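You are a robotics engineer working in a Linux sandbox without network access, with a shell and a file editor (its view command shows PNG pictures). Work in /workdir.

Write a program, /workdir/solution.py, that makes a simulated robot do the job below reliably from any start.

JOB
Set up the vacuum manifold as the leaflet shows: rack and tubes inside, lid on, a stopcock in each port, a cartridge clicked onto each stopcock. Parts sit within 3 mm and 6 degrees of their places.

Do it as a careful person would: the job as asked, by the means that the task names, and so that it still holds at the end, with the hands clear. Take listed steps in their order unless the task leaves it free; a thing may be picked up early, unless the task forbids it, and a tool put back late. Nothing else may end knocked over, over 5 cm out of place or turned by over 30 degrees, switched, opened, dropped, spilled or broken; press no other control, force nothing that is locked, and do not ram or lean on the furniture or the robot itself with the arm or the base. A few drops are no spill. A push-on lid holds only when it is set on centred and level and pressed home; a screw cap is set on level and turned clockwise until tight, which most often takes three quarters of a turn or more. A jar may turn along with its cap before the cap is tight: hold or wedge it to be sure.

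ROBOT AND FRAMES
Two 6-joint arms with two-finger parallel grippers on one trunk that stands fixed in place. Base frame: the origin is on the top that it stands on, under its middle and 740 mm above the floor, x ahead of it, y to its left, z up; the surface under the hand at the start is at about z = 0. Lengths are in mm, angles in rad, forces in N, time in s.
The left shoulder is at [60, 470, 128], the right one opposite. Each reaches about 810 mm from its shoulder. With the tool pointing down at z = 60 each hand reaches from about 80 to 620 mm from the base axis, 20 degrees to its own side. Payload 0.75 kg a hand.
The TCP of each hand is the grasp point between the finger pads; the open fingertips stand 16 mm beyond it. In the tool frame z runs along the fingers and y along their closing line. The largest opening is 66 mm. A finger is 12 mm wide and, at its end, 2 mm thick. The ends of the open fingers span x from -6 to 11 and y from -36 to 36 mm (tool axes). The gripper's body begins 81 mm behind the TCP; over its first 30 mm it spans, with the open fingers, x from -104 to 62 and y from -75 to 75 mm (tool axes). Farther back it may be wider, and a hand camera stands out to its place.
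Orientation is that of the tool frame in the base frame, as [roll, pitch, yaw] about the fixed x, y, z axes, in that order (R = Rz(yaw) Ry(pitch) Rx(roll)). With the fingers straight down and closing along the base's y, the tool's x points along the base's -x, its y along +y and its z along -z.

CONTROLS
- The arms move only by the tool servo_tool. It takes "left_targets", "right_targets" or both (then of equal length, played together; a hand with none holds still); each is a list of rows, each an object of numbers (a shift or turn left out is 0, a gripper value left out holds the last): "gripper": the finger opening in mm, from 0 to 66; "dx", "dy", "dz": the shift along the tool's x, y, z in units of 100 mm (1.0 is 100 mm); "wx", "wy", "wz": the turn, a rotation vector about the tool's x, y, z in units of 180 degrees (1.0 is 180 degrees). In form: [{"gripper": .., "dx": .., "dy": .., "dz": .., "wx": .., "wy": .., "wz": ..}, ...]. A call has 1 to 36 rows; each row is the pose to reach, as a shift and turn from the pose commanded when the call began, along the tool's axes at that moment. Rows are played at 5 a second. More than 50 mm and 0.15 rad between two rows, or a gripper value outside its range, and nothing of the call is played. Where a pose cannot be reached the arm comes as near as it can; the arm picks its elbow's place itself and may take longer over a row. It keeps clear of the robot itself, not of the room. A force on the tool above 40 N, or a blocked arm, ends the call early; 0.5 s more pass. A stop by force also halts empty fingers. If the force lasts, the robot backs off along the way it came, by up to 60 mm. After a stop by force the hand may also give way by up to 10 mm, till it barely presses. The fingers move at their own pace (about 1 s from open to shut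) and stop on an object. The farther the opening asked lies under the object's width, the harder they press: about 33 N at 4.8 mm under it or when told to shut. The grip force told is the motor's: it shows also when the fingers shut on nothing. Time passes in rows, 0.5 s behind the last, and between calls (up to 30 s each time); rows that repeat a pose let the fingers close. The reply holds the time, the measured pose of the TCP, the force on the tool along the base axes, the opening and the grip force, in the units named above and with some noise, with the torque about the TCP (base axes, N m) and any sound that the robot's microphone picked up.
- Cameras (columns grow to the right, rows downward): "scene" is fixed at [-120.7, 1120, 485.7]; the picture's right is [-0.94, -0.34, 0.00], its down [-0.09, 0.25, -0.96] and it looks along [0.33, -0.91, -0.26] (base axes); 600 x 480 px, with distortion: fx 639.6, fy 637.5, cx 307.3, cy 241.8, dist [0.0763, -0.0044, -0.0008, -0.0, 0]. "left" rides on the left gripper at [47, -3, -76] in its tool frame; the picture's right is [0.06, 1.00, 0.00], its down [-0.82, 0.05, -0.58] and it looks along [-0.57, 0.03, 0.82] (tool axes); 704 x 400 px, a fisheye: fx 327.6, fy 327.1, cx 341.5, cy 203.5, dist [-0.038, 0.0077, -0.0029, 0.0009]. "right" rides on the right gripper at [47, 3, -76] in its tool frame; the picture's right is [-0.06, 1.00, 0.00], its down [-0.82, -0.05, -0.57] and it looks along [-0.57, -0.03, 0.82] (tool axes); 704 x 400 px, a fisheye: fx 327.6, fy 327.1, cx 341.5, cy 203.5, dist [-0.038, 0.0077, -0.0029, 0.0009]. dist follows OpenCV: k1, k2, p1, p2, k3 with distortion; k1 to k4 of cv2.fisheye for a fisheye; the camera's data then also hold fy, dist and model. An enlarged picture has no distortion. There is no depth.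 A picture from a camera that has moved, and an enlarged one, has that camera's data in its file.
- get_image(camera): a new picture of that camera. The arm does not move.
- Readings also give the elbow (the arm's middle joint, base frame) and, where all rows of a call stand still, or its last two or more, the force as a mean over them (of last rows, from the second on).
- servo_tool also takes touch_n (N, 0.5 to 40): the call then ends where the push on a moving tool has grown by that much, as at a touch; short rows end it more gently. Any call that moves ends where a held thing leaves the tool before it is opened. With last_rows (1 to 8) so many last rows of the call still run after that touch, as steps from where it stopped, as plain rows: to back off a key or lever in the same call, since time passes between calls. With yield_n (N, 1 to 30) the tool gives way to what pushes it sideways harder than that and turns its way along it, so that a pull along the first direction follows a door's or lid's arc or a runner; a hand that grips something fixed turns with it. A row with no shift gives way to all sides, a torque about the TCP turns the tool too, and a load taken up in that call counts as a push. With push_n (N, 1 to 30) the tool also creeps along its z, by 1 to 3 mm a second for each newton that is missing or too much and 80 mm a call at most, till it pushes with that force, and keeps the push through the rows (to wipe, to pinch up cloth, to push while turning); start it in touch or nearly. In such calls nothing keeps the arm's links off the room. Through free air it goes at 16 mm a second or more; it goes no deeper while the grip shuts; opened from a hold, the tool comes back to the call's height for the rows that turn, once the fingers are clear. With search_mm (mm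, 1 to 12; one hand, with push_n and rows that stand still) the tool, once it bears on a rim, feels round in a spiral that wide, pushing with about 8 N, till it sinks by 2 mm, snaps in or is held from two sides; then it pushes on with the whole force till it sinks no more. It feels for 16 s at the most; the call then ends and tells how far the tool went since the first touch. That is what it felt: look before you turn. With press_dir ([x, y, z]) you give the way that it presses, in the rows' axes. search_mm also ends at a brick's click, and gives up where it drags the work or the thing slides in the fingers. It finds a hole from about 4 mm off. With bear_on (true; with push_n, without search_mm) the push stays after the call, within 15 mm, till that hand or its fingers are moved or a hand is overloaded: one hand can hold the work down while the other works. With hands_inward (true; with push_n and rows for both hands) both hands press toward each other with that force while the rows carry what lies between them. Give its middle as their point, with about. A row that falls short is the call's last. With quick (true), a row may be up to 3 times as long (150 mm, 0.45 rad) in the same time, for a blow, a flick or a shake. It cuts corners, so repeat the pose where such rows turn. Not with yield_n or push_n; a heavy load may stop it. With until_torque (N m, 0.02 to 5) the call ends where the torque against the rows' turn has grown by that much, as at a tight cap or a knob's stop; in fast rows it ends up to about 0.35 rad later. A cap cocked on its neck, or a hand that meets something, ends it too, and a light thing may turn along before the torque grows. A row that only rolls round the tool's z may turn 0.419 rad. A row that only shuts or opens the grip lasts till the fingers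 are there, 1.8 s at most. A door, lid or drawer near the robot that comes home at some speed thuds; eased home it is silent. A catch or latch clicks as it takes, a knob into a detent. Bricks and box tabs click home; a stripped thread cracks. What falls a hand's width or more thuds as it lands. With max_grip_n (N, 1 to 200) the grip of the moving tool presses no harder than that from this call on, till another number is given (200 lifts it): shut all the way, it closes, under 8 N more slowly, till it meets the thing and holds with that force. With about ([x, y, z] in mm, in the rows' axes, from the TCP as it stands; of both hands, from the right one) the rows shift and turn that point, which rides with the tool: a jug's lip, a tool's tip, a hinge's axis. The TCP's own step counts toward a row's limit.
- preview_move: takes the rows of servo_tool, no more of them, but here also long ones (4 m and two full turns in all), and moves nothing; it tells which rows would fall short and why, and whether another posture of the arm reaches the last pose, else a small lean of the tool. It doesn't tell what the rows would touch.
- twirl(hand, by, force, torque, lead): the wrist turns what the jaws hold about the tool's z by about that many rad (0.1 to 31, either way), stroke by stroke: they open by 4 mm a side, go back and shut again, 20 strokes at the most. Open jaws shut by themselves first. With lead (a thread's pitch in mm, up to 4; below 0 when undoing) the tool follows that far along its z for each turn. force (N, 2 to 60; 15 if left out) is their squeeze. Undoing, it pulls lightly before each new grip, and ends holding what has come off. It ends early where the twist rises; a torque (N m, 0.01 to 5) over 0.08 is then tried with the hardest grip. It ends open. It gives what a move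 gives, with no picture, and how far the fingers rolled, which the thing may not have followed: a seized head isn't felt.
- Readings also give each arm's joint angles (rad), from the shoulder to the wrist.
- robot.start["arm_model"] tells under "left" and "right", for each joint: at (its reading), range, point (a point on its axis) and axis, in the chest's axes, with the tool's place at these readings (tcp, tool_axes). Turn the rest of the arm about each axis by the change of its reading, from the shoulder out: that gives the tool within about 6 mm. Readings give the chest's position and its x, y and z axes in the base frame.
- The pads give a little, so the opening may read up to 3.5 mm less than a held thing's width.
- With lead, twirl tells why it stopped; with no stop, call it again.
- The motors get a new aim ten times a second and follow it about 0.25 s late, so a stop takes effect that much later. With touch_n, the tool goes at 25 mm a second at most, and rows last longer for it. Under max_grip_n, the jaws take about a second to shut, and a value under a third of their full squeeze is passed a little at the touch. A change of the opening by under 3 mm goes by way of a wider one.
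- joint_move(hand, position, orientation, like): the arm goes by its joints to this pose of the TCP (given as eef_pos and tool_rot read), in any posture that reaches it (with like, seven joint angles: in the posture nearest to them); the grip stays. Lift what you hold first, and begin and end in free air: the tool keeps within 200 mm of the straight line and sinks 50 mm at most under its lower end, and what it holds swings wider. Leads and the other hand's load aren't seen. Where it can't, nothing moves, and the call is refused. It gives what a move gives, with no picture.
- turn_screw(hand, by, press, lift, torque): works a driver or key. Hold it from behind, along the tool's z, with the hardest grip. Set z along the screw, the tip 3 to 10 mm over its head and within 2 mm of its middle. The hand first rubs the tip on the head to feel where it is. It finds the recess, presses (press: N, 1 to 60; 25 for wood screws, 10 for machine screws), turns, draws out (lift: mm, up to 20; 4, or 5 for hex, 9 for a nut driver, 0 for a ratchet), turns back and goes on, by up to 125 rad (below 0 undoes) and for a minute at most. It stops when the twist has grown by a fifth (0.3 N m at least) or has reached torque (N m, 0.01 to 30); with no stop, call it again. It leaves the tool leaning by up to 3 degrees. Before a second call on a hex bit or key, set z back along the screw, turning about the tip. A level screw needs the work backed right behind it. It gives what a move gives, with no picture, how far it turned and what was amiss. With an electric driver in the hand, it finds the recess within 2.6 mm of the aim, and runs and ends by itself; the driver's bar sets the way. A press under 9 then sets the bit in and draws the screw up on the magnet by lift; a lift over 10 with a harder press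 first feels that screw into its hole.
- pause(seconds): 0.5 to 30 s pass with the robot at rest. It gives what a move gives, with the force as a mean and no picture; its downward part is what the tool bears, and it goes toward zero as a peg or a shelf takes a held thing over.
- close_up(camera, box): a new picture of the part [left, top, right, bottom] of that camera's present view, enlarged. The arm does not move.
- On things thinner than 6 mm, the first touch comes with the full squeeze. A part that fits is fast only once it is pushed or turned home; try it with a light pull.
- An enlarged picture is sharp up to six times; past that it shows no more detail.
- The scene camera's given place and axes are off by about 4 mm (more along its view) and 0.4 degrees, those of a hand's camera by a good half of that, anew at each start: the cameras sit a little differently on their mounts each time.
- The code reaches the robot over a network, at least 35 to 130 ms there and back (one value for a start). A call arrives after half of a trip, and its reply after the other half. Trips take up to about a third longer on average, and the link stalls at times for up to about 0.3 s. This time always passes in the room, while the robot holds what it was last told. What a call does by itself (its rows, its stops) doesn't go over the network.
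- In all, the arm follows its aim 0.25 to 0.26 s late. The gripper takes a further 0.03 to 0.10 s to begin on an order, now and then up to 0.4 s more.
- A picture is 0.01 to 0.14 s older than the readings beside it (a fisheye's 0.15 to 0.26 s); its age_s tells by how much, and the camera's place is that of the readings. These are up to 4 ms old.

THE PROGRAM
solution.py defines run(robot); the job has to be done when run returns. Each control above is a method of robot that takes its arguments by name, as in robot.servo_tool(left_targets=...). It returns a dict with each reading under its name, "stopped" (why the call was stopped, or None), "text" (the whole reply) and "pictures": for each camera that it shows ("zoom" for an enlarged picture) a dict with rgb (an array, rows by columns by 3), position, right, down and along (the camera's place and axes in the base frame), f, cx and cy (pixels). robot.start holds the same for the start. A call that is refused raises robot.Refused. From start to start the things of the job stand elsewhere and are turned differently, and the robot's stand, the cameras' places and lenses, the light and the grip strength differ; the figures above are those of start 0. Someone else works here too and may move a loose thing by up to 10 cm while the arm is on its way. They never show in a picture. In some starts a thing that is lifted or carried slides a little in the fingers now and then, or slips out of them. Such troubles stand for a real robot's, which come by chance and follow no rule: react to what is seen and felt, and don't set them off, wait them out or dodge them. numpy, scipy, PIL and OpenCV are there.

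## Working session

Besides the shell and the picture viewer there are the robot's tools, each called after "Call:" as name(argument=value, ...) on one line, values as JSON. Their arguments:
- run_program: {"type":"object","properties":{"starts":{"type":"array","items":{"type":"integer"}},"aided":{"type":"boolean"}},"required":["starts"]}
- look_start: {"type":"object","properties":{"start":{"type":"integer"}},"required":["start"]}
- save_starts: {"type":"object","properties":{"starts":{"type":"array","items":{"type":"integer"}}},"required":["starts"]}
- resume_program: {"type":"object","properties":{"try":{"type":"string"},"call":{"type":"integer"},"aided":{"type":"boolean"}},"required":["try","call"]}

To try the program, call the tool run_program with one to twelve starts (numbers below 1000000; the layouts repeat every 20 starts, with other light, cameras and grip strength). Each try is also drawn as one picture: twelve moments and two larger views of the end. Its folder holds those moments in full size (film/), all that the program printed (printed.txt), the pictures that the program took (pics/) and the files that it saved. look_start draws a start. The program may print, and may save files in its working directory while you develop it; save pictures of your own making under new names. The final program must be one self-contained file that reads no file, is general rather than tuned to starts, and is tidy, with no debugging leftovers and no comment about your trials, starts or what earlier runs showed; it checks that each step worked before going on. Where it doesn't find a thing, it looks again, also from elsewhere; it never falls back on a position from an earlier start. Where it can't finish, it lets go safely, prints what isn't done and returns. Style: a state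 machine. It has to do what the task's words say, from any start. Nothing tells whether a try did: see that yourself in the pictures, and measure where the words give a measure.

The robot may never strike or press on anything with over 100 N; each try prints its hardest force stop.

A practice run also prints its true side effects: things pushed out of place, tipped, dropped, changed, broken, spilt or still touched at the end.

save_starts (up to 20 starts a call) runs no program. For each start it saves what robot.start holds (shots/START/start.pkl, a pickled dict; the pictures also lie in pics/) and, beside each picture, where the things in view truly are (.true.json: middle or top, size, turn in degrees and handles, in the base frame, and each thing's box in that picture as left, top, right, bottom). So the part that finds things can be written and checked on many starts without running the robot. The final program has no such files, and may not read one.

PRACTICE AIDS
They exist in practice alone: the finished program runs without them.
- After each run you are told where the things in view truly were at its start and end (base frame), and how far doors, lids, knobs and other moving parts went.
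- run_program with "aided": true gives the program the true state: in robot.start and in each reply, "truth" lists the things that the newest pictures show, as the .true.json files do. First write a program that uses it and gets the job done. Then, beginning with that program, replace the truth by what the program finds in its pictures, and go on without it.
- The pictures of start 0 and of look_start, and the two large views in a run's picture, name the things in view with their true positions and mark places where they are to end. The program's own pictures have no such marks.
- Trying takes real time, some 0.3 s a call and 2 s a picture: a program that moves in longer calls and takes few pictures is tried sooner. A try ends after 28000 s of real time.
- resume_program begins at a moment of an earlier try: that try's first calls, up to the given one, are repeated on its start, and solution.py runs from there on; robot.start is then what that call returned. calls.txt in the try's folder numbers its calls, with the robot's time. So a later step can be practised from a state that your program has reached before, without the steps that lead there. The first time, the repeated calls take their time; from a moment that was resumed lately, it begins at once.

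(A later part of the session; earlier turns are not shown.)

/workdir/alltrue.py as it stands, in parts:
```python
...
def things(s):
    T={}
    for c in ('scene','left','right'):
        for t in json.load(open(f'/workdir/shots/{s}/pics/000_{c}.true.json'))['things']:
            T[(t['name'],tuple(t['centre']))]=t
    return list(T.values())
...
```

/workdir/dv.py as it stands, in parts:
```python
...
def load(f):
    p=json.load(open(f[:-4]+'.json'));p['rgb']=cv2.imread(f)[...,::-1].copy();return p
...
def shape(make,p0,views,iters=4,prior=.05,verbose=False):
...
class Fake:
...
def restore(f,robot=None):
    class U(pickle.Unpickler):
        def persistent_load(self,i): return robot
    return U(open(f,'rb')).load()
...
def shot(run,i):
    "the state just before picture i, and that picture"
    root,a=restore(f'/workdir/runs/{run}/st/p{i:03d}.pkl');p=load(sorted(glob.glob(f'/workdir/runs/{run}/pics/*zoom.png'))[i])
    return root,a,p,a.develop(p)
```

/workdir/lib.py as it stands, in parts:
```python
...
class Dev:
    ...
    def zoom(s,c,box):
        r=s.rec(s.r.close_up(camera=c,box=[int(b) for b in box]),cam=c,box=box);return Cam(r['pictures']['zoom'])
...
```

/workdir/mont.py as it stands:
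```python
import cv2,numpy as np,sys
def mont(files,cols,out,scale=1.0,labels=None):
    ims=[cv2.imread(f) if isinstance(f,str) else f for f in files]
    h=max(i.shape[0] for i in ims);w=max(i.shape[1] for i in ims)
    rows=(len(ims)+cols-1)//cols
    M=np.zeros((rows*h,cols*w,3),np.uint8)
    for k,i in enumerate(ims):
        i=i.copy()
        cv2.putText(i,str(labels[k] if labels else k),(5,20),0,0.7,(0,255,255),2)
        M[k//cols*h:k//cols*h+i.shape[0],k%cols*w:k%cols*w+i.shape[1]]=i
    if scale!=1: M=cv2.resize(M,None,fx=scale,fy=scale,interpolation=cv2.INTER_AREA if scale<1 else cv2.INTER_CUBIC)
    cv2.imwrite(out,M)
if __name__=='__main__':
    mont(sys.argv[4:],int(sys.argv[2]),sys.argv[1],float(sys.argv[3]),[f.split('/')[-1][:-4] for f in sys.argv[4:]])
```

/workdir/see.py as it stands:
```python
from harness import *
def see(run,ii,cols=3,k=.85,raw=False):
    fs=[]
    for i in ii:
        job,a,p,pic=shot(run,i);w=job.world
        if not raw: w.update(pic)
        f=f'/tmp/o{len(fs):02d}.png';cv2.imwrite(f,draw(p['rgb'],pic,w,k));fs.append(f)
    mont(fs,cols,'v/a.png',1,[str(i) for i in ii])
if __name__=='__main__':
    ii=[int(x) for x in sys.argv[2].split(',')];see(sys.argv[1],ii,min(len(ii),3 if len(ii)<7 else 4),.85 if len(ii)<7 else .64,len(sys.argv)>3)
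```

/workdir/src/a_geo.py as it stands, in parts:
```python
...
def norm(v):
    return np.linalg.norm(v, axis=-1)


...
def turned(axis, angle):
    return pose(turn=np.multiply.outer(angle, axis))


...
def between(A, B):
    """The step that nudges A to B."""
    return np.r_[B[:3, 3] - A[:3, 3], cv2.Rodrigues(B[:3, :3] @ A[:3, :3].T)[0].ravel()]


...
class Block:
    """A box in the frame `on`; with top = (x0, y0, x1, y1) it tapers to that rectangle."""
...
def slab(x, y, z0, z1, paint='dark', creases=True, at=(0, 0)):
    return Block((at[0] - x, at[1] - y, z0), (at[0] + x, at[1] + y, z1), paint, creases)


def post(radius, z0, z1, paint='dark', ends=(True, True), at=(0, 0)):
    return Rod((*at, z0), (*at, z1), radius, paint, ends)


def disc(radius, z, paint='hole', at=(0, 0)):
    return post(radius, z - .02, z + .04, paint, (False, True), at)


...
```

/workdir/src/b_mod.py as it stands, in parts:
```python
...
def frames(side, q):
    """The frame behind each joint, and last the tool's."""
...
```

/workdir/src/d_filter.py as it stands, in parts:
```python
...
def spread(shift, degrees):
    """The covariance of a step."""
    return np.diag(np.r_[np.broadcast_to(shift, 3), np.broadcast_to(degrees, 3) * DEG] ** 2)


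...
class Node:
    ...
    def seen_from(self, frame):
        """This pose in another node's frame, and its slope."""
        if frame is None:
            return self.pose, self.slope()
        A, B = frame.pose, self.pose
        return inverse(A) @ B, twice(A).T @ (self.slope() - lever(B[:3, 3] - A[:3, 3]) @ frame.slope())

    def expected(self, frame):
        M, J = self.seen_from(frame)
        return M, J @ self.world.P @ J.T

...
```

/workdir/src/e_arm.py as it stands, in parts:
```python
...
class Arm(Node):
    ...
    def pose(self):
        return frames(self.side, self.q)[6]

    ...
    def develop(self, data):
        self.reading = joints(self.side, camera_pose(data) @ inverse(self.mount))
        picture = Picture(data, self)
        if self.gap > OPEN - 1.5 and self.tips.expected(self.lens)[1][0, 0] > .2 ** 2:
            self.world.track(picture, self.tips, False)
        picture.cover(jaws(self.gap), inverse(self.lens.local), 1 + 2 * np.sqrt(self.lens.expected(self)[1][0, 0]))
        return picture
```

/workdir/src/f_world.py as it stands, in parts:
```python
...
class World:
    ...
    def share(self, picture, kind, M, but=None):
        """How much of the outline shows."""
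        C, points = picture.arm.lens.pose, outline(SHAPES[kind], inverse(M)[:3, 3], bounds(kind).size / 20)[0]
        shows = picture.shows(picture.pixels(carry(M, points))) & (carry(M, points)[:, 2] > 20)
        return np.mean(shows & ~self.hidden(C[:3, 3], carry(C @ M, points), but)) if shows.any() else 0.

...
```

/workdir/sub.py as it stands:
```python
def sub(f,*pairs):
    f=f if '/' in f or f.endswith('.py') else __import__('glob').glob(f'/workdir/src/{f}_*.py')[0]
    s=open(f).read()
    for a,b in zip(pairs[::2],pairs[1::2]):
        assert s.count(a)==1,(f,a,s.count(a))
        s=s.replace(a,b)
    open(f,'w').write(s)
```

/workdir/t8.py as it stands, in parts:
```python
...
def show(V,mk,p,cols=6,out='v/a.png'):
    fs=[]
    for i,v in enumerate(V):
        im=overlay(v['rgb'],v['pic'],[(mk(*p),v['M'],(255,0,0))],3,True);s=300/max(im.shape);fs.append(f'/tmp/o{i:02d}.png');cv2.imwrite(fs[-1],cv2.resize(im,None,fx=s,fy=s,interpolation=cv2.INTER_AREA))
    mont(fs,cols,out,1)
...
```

```bash
cd /workdir; cat > m2.py <<'E'
from dv import *
for s in range(20):
    st=Fake(s).start;o=f'{s} '
    for side in ('left','right'):
        q=np.array(st[side+'_joint angles'])[[0,1,3,4,5,6]];r,p,y=st[side+'_tool_rot'];T=pose(st[side+'_eef_pos'],y*Z)@turned(Y,p)@turned(X,r)
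        o+=str((between(frames(side,q)[6],T)*[1,1,1,1e3,1e3,1e3]).round(1))
    print(o,st['chest position'],st['left_joint angles'][0],st['left_eef_pos'])
print(st['arm_model']['left'])
E
python m2.py
```

```text
0 [  -0.8 -815.2    0.5   39.4   -0.2  -14. ][ 0.  -0.1  0.4  0.3 -3.7 -0.5] [-0.1, -0.1, 128.0] 0.956 [347.0, 62.3, 253.2]
1 [   0.2 -885.6    0.4   42.2   -1.2  -13.9][-0.2  0.1 -0.2 -1.7 -1.1 -0.1] [0.1, -0.0, 128.1] 1.098 [286.9, 27.6, 252.9]
2 [ -0.6   1.   -0.6   3.4   1.6 -10. ][-0.1 -0.1 -0.2 -0.3 -0.1 -2.3] [-0.0, -0.1, 128.0] 0.0 [300.1, 470.6, 324.0]
3 [   0.  -898.4   -0.4   39.7   -1.8  -14.8][ 0.2 -0.4  0.1 -0.3 -1.1  0.5] [-0.1, -0.1, 127.9] 1.101 [287.8, 21.0, 252.7]
4 [   0.1 -867.1   -0.1   40.4   -1.6  -13.7][-0.5 -0.6 -0.3 -2.1  1.4 -1.3] [-0.1, -0.1, 128.0] 1.089 [286.4, 36.5, 254.1]
5 [-0.3 -0.9  0.1  3.6 -1.4  4.2][-0.3  0.3 -0.1  0.1 -0.1 -0.6] [-0.1, -0.0, 128.1] 0.003 [300.2, 469.4, 324.2]
6 [ 0.1 -2.8  0.1  3.7 -1.4 -2.3][ 0.1  0.1 -0.5 -0.8 -1.4 -2.3] [0.0, -0.1, 128.0] 0.005 [395.6, 468.5, 248.1]
7 [-0.5 -1.  -0.3  4.5 -1.4 -7.9][-0.  -0.2  0.1  1.3 -0.9 -0.8] [0.1, -0.0, 128.1] 0.003 [395.8, 469.4, 299.3]
8 [   0.5 -892.9    0.9   39.4   -2.8  -13.8][-0.4 -0.1  0.1  1.3 -1.   0.1] [0.1, -0.2, 128.0] 1.1 [287.5, 23.9, 254.2]
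9 [ -0.6   0.   -0.3   4.4  -0.4 -12.1][ 0.1 -0.1 -0.5 -0.5 -0.6 -2.4] [-0.1, 0.1, 128.1] 0.002 [299.7, 470.1, 315.4]
10 [-0.5  3.9 -0.  -0.7  0.6  3.6][-0.5  0.1  0.2  0.3 -2.1  0.7] [-0.0, -0.1, 127.9] -0.005 [395.3, 472.2, 249.5]
11 [   0.4 -870.2   -0.    38.5   -1.1  -13.7][-0.2 -0.1 -0.3 -1.8  0.8  0.9] [0.0, 0.2, 128.0] 1.091 [286.5, 35.2, 253.2]
12 [-0.6  0.7  0.3  3.6 -2.4 11. ][-0.1 -0.6  0.3 -0.6 -1.8 -1.8] [0.1, 0.0, 127.9] 0.0 [396.3, 470.3, 298.1]
13 [  -0.4 -881.7    0.1   37.7   -0.6  -14.7][-0.5 -0.3  0.1  1.1 -1.1 -1.3] [-0.1, 0.1, 128.0] 1.094 [286.9, 29.2, 253.3]
14 [   0.2 -872.6    0.4   38.4    0.5  -16.9][ 0.   0.2  0.3  1.1 -3.   0.5] [-0.1, -0.0, 128.1] 1.093 [286.3, 34.0, 254.6]
15 [   0.3 -899.8    0.    42.3   -1.2  -15.9][-0.1 -0.4  0.3  0.4 -2.3 -2.3] [0.0, 0.1, 128.0] 1.103 [287.7, 20.3, 253.9]
16 [-0.6  2.1 -0.1 -3.6 -1.4 -0.2][-0.  -0.1 -0.2  0.7 -1.9 -0.4] [0.1, 0.1, 128.0] -0.005 [300.2, 471.3, 323.1]
17 [-0.3  2.1 -0.1  0.3 -1.4  0.6][-0.2 -0.4 -0.3  0.3 -0.6 -1.4] [-0.0, -0.0, 128.1] -0.005 [300.2, 470.9, 324.0]
18 [-0.3 -2.7  0.7  3.7 -4.4 -0.2][-0.3 -0.1  0.1 -1.4 -0.4 -0.8] [0.0, 0.0, 128.0] 0.005 [396.2, 468.6, 287.5]
19 [-0.5 -0.4 -0.1  3.5  0.6 -7. ][-0.1 -0.3 -0.   0.  -1.6 -0. ] [-0.1, -0.1, 127.9] 0.002 [300.0, 469.7, 324.0]
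{'at': [0.00244, -0.33249, 0.0, 1.58947, -0.00227, 1.90311, -0.00244], 'range': [[-3.05433, 3.05433], [-1.81514, 1.22173], [0.0, 0.0], [0.03491, 3.10669], [-3.05433, 3.05433], [-1.8326, 2.19911], [-3.05433, 3.05433]], 'point': [[60.0, 470.0, -48.0], [60.0, 470.0, 0.0], [60.0, 470.0, 0.0], [18.3, 470.1, 303.0], [208.6, 469.6, 364.8], [303.7, 469.4, 395.7], [301.8, 469.6, 290.9]], 'axis': [[0.0, 0.0, -1.0], [0.0024, 1.0, 0.0], [0.0, 0.0, 0.0], [0.0024, 1.0, 0.0], [-0.9512, 0.0023, -0.3087], [0.0017, 1.0, 0.0021], [0.0184, -0.0021, 0.9998]], 'slides': [False, False, False, False, False, False, False], 'tcp': [300.1, 469.8, 195.9], 'tool_axes': [[-0.9998, 0.0033, 0.0176], [0.0034, 1.0, 0.0021], [-0.0176, 0.0021, -0.9998]]}
```

```bash
cd /workdir; cat > m1.py <<'E'
from dv import *
for s in (82,87):
    D=[d for d in pickle.load(open(f'runs/021_start{s}/D.pkl','rb')) if 'goal' in d]
    for j in range(6):
        A=[];b=[]
        for d in D:
            mv=(d['goal']-d['r0'])[j]
            if d['fast'] or abs(mv)<2.5e-3: continue
            sg=sag('right',d['r'])[j];A.append([1,np.sign(mv),abs(sg)*1e3]);b.append((d['C'][-2][j]-d['r'][j]-sg)*1e3)
        A=np.array(A);b=np.array(b);x=np.linalg.lstsq(A[:,:2],b,rcond=None)[0];x2=np.linalg.lstsq(np.c_[A[:,:2]],b-.5*A[:,1]*A[:,2],rcond=None)[0]
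        print(s,j,len(b),x,(b-A[:,:2]@x).std().round(2),'|',x2,(b-.5*A[:,1]*A[:,2]-A[:,:2]@x2).std().round(2),A[:,2].mean().round(1))
    E=np.array([between(frames('right',d['goal'])[6],frames('right',d['r'])[6])[:3] for d in D if not d['fast']]);print(E.std(0),np.abs(E).max(0))
E
python m1.py
```

```text
82 0 34 [1.17 4.94] 1.6 | [1.17 4.94] 1.6 0.0
82 1 44 [-0.34  8.18] 2.9 | [-0.38  1.95] 2.52 12.5
82 2 48 [0.74 8.63] 1.95 | [0.75 3.57] 1.93 10.1
82 3 8 [-0.97  3.38] 1.55 | [-0.73  2.65] 1.59 1.3
82 4 45 [-0.6   1.65] 2.48 | [-0.59  1.36] 2.49 0.6
82 5 45 [0.56 4.27] 2.67 | [0.56 4.27] 2.67 0.0
[0.58 0.56 0.6 ] [1.5  1.5  1.41]
87 0 33 [0.42 4.3 ] 1.52 | [0.42 4.3 ] 1.52 0.0
87 1 42 [0.25 9.97] 2.51 | [-0.14  2.68] 1.98 14.6
87 2 51 [0.85 6.96] 2.57 | [0.86 1.99] 2.57 9.9
87 3 17 [-0.27  3.82] 1.98 | [-0.34  2.62] 1.77 2.4
87 4 48 [0.47 1.05] 2.35 | [0.53 0.71] 2.39 0.7
87 5 40 [1.24 4.1 ] 2.17 | [1.24 4.1 ] 2.17 0.0
[0.5  0.65 0.59] [1.34 1.55 1.59]
```

```bash
cd /workdir; tail -22 runs/020_start80/log.txt | cut -c1-330; python see.py 020_start80 59,60,61
```

```text
c168 p52 459s sink (0.6 -1.0 1.0)(-0.1 0.0 0.1) 
c169 p52 462s press (0.5 -0.9 1.0)(-0.1 0.0 0.1) 
c171 p52 468s release (1.3 -0.6 1.0)(-0.0 -0.1 0.1) 
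c173 p52 468s check (0.5 0.1 0.9)(0.1 -0.3 0.1) tank+7 rack+9 tube+9
c174 p53 468s choose == tube at (375.4 334.7 49.0) left cost 2.8 tilt 0 seat (-82.0 0.0 4.0) 
c174 p53 476s approach (-0.6 1.2 69.5)(-0.1 -0.0 -0.2) gap 25.8 tT+8 tube+9
c178 p54 479s close_in (-0.6 0.2 24.5)(-0.2 -0.1 -0.0) gap 25.8 tT+9 tube+9
c180 p55 485s grasp (0.6 0.1 -0.2)(0.1 0.0 -0.1) gap 14.5 
c182 p55 490s lift (0.6 -0.6 -0.2)(0.3 0.0 -0.1) gap 14.5 tube*+8 tT+8
c184 p56 495s carry (-1.6 0.5 73.9)(-0.2 0.4 0.0) tube*+9 tank-6(c0.4l0.4s0) rack+7 tube+6
c186 p57 505s align (0.2 1.1 54.6)(0.2 -0.1 0.1) tube*+8 tank-6(c0.3l0.1s0) rack+6
c189 p58 508s insert (-0.8 0.1 47.1)(0.1 0.0 0.0) 
c190 p58 513s sink (0.4 0.6 0.8)(0.0 0.0 -0.0) 
c191 p58 516s press (1.0 0.9 0.3)(0.1 -0.1 0.0) 
c193 p58 521s release (0.8 0.6 0.4)(0.0 -0.0 0.0) 
c195 p58 521s check (0.5 1.1 0.5)(0.1 -0.1 0.1) tank-6(c0.0l0.3s0) rack+6 tube+9
c196 p59 521s choose == lid at (200.8 -277.6 21.4) right cost 2.5 tilt 15 seat (0.0 0.0 112.5) 
c196 p59 536s approach (-0.1 -0.3 69.9)(-0.1 -0.3 -0.2) gap 39.9 pT+9 lid+6 tank+6 stopc+9
c201 p60 539s close_in (2.7 0.1 25.5)(0.0 0.2 0.1) gap 39.9 pT+9 lid-5(c0.5l0.3s0) tank-5(c0.5l0.1s0) rack-2(c0.0l0.1s0) cartr-4(c0.4l0.3s0) cartr-1(c0.0l0.1s0) stopc+6
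c203 p61 546s grasp (0.5 -0.4 -0.0)(-0.0 0.1 0.2) gap 31.8 
TROUBLE the lid does not show in the fingers
c205 p61 550s lift (0.5 -0.4 0.0)(-0.0 0.1 0.2) gap 31.8 lid*-5(c0.5l0.2s0) pT-6(c0.6l0.0s1) tank-4(c0.4l0.1s0) rack-2(c0.0l0.1s0) cartr-2(c0.1l0.1s0) cartr-2(c0.0l0.1s0) stopc+8
```

View /workdir/v/a.png

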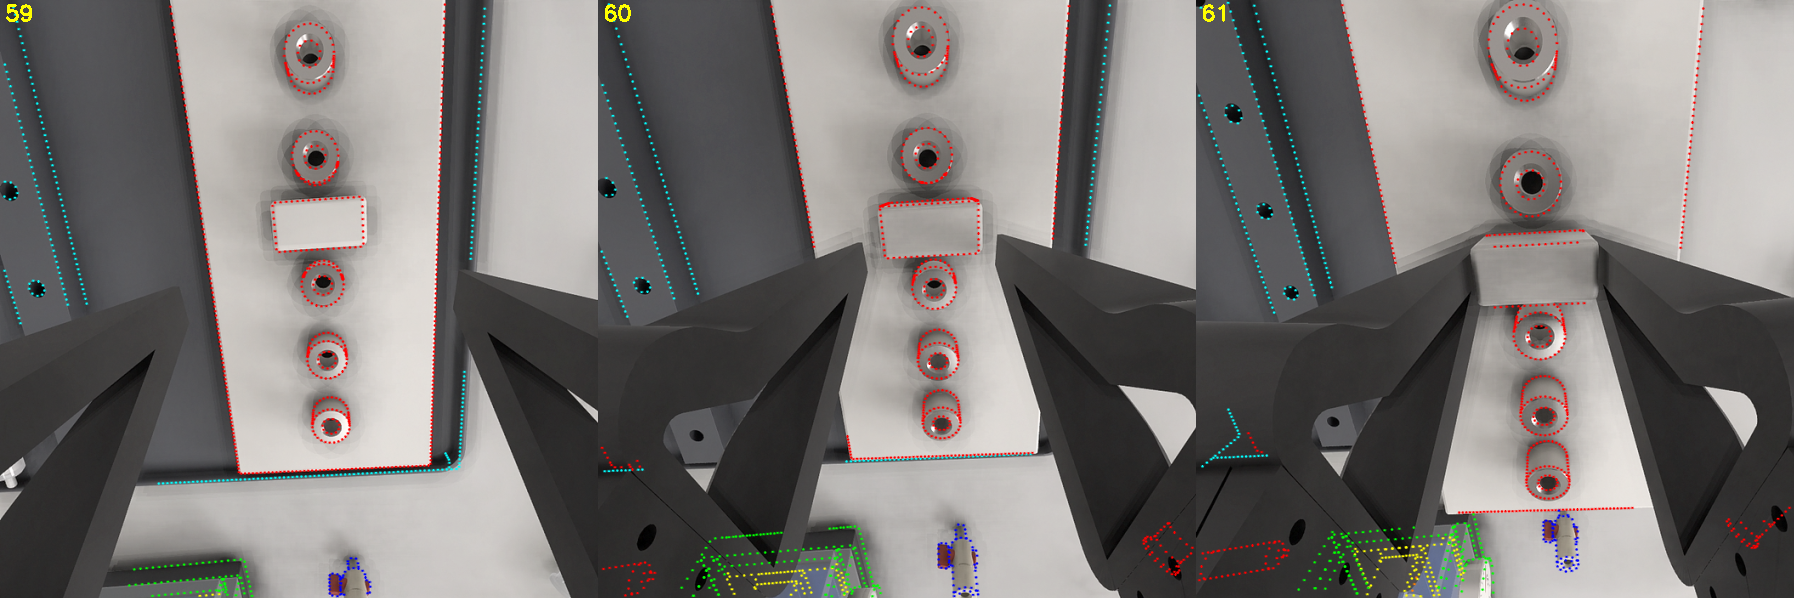

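```bash
cd /workdir; cat > m3.py <<'E'
from harness import *
def jaws2(gap):
    return fingers(gap, 62, (-26, 3.5, 22, 27), (-2, 0, 8.5, 2))+fingers(gap,80,(-45,5,26,52),(-25,3,22,36),-41)
def fingers(gap, length, base, tip, end=16):
    def section(corners, side):
        y0, y1 = sorted(side * (gap / 2 + y) for y in corners[1::2])
        return corners[0], y0, corners[2], y1
    return [Block((*section(base, side)[:2], 16 - length), (*section(base, side)[2:], end), 'dark', False, section(tip, side)) for side in (-1, 1)]
dv.jaws=jaws2
fs=[]
for i in (2,59,60,61,56,55):
    job,a,p,pic=shot('020_start80',i);im=(255*(p['rgb'][...,::-1]/255.)**.6).astype(np.uint8)
    cs=cv2.findContours(pic.free,cv2.RETR_LIST,cv2.CHAIN_APPROX_NONE)[0];cv2.drawContours(im,cs,-1,(0,255,0),1);fs.append(f'/tmp/o{i}.png');cv2.imwrite(fs[-1],cv2.resize(im,(560,560)))
mont(fs,3,'v/a.png',1)
E
python m3.py
```

```text
(no output)
```

View /workdir/v/a.png

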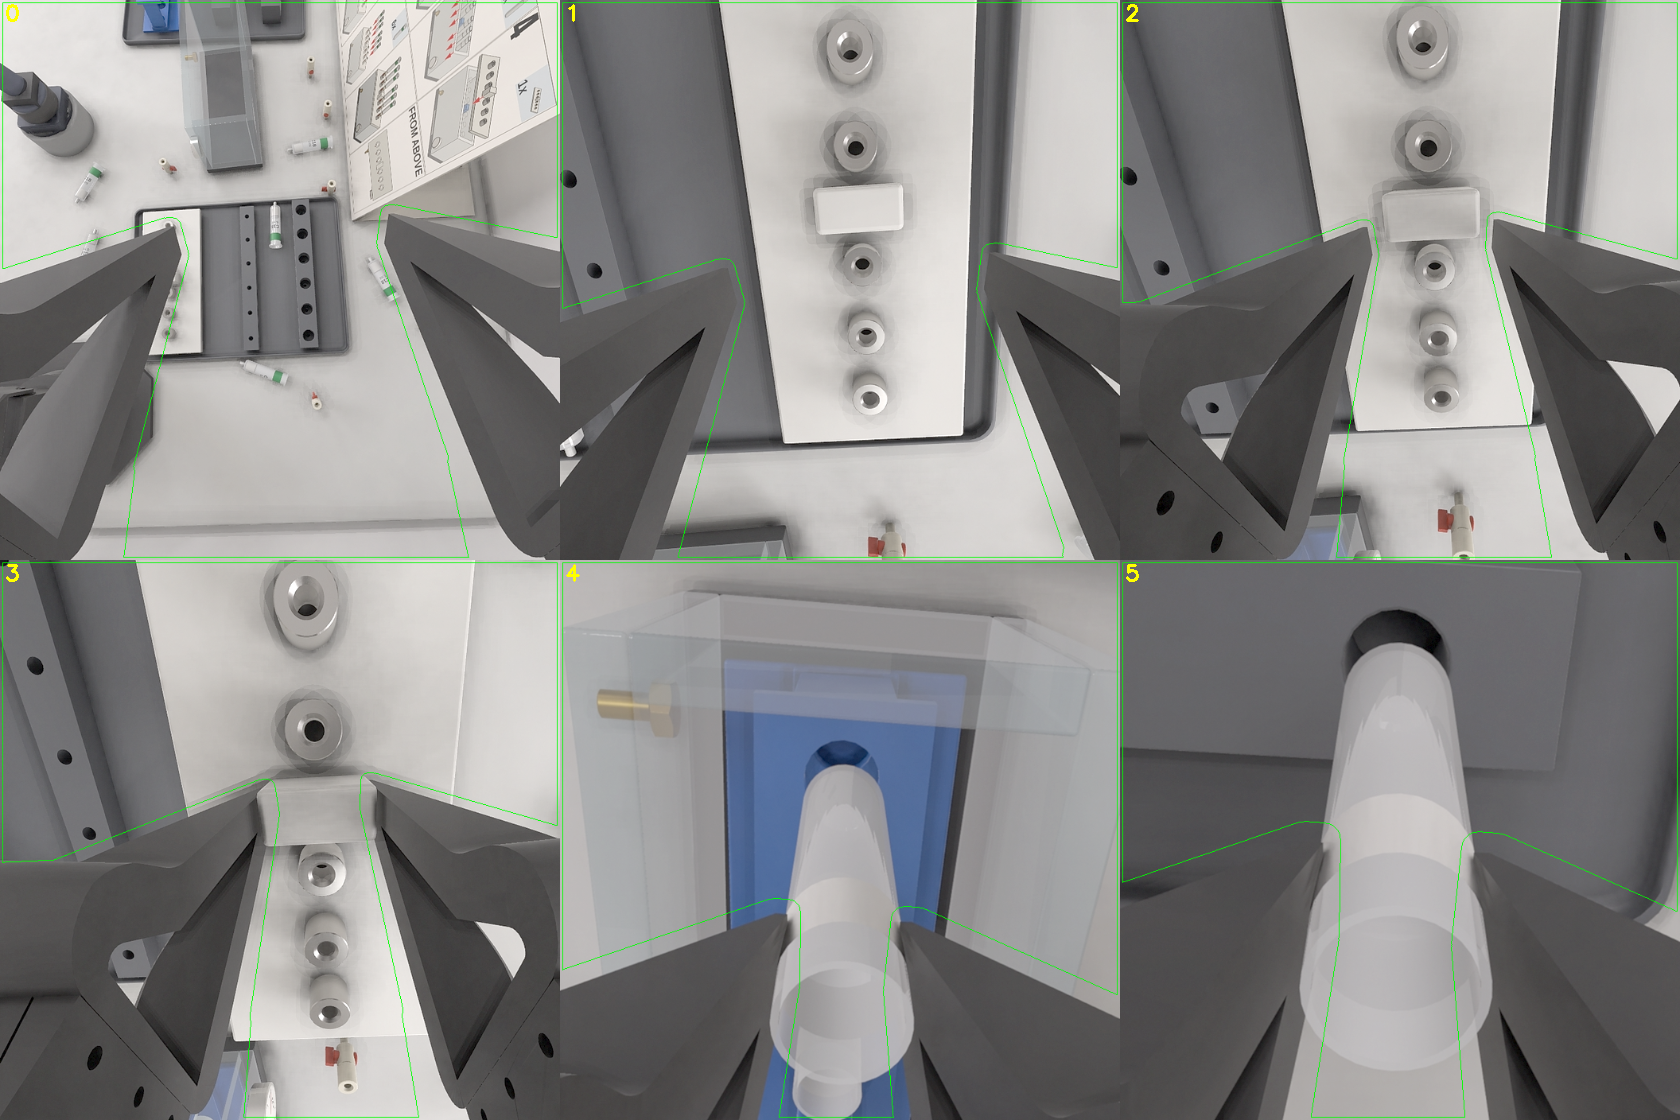

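```bash
cd /workdir; python - <<'E'
from sub import sub
sub('a','''def fingers(gap, length, base, tip):''','''def fingers(gap, length, base, tip, end=16):''',
"(*section(base, side)[2:], 16), 'dark'","(*section(base, side)[2:], end), 'dark'",
"return fingers(gap, 62, (-26, 3.5, 22, 27), (-2, 0, 8.5, 2))","return fingers(gap, 62, (-26, 3.5, 22, 27), (-2, 0, 8.5, 2)) + fingers(gap, 80, (-45, 8, 26, 52), (-25, 5, 22, 36), -41)")
E
cat > m4.py <<'E'
from harness import *
fs=[]
for i,box in ((61,(230,0,430,260)),(61,(250,300,450,560)),(59,(210,0,410,260)),(59,(220,240,420,500))):
    p=load(sorted(glob.glob('runs/020_start80/pics/*zoom.png'))[i]);k=p['rgb'].shape[0]/600;b=(np.array(box)*k).astype(int);im=p['rgb'][b[1]:b[3],b[0]:b[2],::-1];fs.append(f'/tmp/o{len(fs)}.png');cv2.imwrite(fs[-1],cv2.resize(im,(450,585),interpolation=cv2.INTER_CUBIC))
mont(fs,4,'v/a.png',1)
E
python m4.py; ls runs
```

```text
002_start1
003_start4
004_start2
005_start1
005_start10
005_start13
005_start2
005_start22
005_start33
006_start13
007_start1
008_start1
008_start2
008_start21
009_start2
010_start2
011_start40
011_start42
011_start44
011_start46
011_start48
011_start52
011_start55
011_start58
012_start41
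013_start41
014_start42
014_start44
015_start42
015_start44
016_start42
016_start44
017_start41
017_start44
018_start41
018_start44
019_start61
019_start62
019_start63
019_start68
019_start70
019_start75
020_start80
020_start85
021_start82
021_start87Traceback (most recent call last):
  File "<stdin>", line 2, in <module>
  File "/workdir/sub.py", line 5, in sub
    assert s.count(a)==1,(f,a,s.count(a))
           ^^^^^^^^^^^^^
AssertionError: ('/workdir/src/a_geo.py', 'def fingers(gap, length, base, tip):', 0)
```

View /workdir/v/a.png

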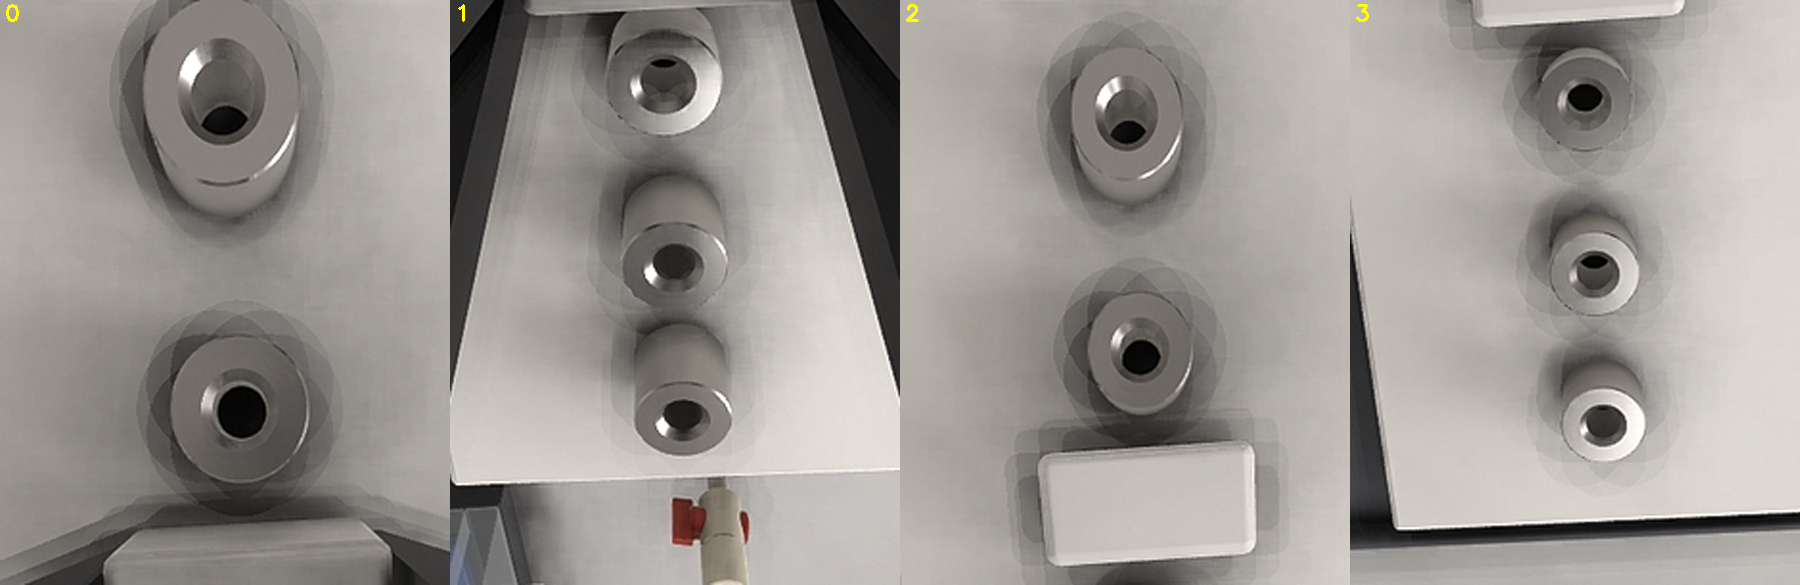

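```bash
cd /workdir; python - <<'E'
from sub import sub
sub('b','''def fingers(gap, length, base, tip):''','''def fingers(gap, length, base, tip, end=16):''',
"(*section(base, side)[2:], 16), 'dark'","(*section(base, side)[2:], end), 'dark'",
"return fingers(gap, 62, (-26, 3.5, 22, 27), (-2, 0, 8.5, 2))","return fingers(gap, 62, (-26, 3.5, 22, 27), (-2, 0, 8.5, 2)) + fingers(gap, 80, (-45, 8, 26, 52), (-25, 5, 22, 36), -41)")
sub('a',"'white': (.25, 0, 0), 'pale'","'white': (.25, 0, 0), 'metal': (.05, 0, 0), 'pale'")
E
cat > t9.py <<'E'
from t8 import *
from harness import *
def views(kind,runs,dmax=330,minshare=.5):
    V=[]
    for run in runs:
        for i in range(len(glob.glob(f'runs/{run}/pics/*zoom.png'))):
            root,a=restore(f'runs/{run}/st/p{i:03d}.pkl');w=a.world;th=w.the(kind)
            if not th: continue
            p=load(sorted(glob.glob(f'runs/{run}/pics/*zoom.png'))[i]);pic=a.develop(p);M=th.seen_from(a.lens)[0]
            if M[2,3]<30 or norm(M[:3,3])>dmax or w.share(pic,kind,M,th)<minshare: continue
            S=th.expected(a.lens)[1]+spread(2,.5);V.append(dict(pic=pic,M=M,M0=M,S=S,rgb=p['rgb'],id=(run,i)))
    return V
if __name__=='__main__':
    V=views('lid',['020_start80']+[f'019_start{s}' for s in (61,62,63,68,70,75)],420);print([(v['id'][0][-2:],v['id'][1],int(norm(v['M'][:3,3]))) for v in V])
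    def mk(kx=8,ky=16.3,kz=40,pr=8,pz=29.6,fr=4.5,z0=8.5,z1=17,lx=112,ly=46):
        return [slab(101, 35, 0, z0, 'white', False), slab(lx, ly, z0, z1, 'white'), slab(kx, ky, z1, kz, 'white'),
            *(post(pr, z1, pz, 'metal', (False,True),at=(x, 0)) for x in SLOTS), *(disc(fr, pz, 'pale', (x, 0)) for x in SLOTS)]
    p,sd=shape(mk,mk.__defaults__,V,7);print(dict(zip(mk.__code__.co_varnames,p.round(2).tolist())),sd,np.array([v['fit'].matched for v in V]));show(V[:12],mk,p,6)
E
python t9.py
```

```text
[('80', 59, 189), ('80', 60, 146), ('80', 61, 123), ('61', 22, 340), ('62', 13, 348), ('75', 11, 320)]
{'kx': 7.56, 'ky': 15.42, 'kz': 41.51, 'pr': 7.74, 'pz': 30.9, 'fr': 4.39, 'z0': 8.96, 'z1': 17.38, 'lx': 111.74, 'ly': 45.76} [0.05 0.08 0.86 0.03 0.85 0.04 0.93 0.88 0.2  0.07] [0.93 0.93 0.9  0.85 0.87 0.89]
```

View /workdir/v/a.png

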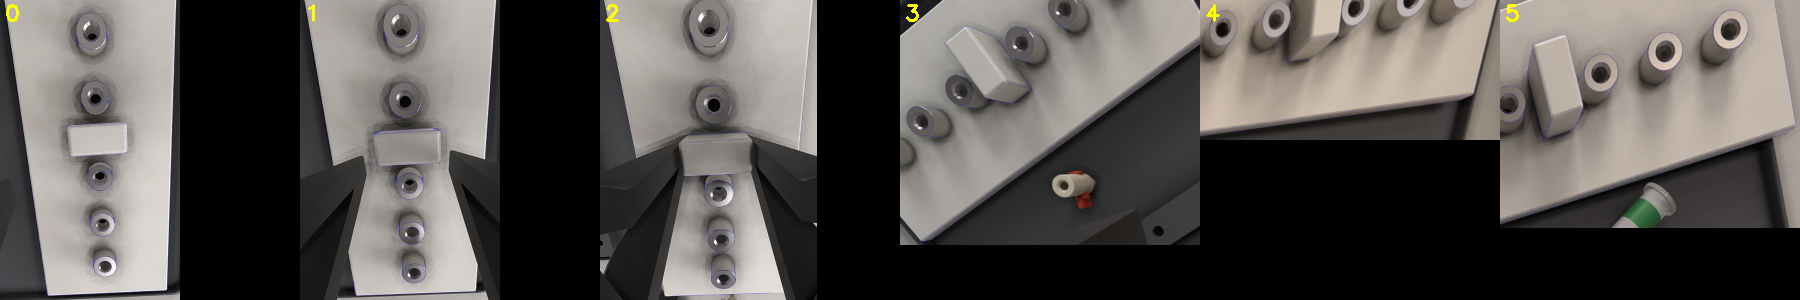

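```bash
cd /workdir; cat > m5.py <<'E'
from t7 import *
seen=set()
for t in things(0):
    if t['name'] not in seen: seen.add(t['name']);print({k:(v.tolist() if hasattr(v,'tolist') else v) for k,v in t.items()})
E
python m5.py; python - <<'E'
import json,glob
for f in glob.glob('/workdir/start0/pics/*.json')+glob.glob('/workdir/shots/0/pics/*scene.true.json'):
    s=open(f).read()
    if 'lid' in s: 
        d=json.loads(s)
        for t in (d if isinstance(d,list) else d.get('things',[])):
            if 'lid' in str(t.get('name')) or 'tank' in str(t.get('name')): print(t)
E
```

```text
{'name': 'vacuum tank', 'centre': [281.0, 13.0, 61.0], 'size': [224.0, 112.0, 121.0], 'yaw': -87.0, 'tilt': 0, 'foot_top_z': [0.0, 121.0], 'box': [451, -100, 692, 123]}
{'name': 'collection rack', 'centre': [174.0, 279.0, 52.0], 'size': [198.0, 66.0, 96.0], 'yaw': -93.0, 'tilt': 0, 'foot_top_z': [4.0, 100.0]}
{'name': 'collection tube', 'centre': [293.0, 335.0, 49.0], 'size': [16.0, 16.0, 90.0], 'yaw': -93.0, 'tilt': 0, 'foot_top_z': [4.0, 94.0]}
{'name': 'manifold lid', 'centre': [195.0, -280.0, 24.0], 'size': [224.0, 92.0, 40.0], 'yaw': -90.0, 'tilt': 0, 'foot_top_z': [4.0, 44.0], 'box': [134, -129, 429, 12]}
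{'name': 'stopcock', 'centre': [430.0, 72.0, 19.0], 'size': [12.0, 20.0, 37.0], 'yaw': -172.0, 'tilt': 0, 'foot_top_z': [0.0, 37.0], 'box': [589, 115, 611, 134]}
{'name': 'extraction cartridge', 'centre': [49.0, -107.0, 9.0], 'size': [20.0, 20.0, 74.0], 'yaw': -32.0, 'tilt': 88, 'foot_top_z': [-3.0, 20.0]}
{'name': 'vacuum tank', 'centre': [281.0, 13.0, 61.0], 'size': [224.0, 112.0, 121.0], 'yaw': -87.0, 'tilt': 0, 'foot_top_z': [0.0, 121.0], 'box': [261, 245, 323, 343]}
{'name': 'manifold lid', 'centre': [195.0, -280.0, 24.0], 'size': [224.0, 92.0, 40.0], 'yaw': -90.0, 'tilt': 0, 'foot_top_z': [4.0, 44.0], 'box': [354, 256, 415, 293]}
```

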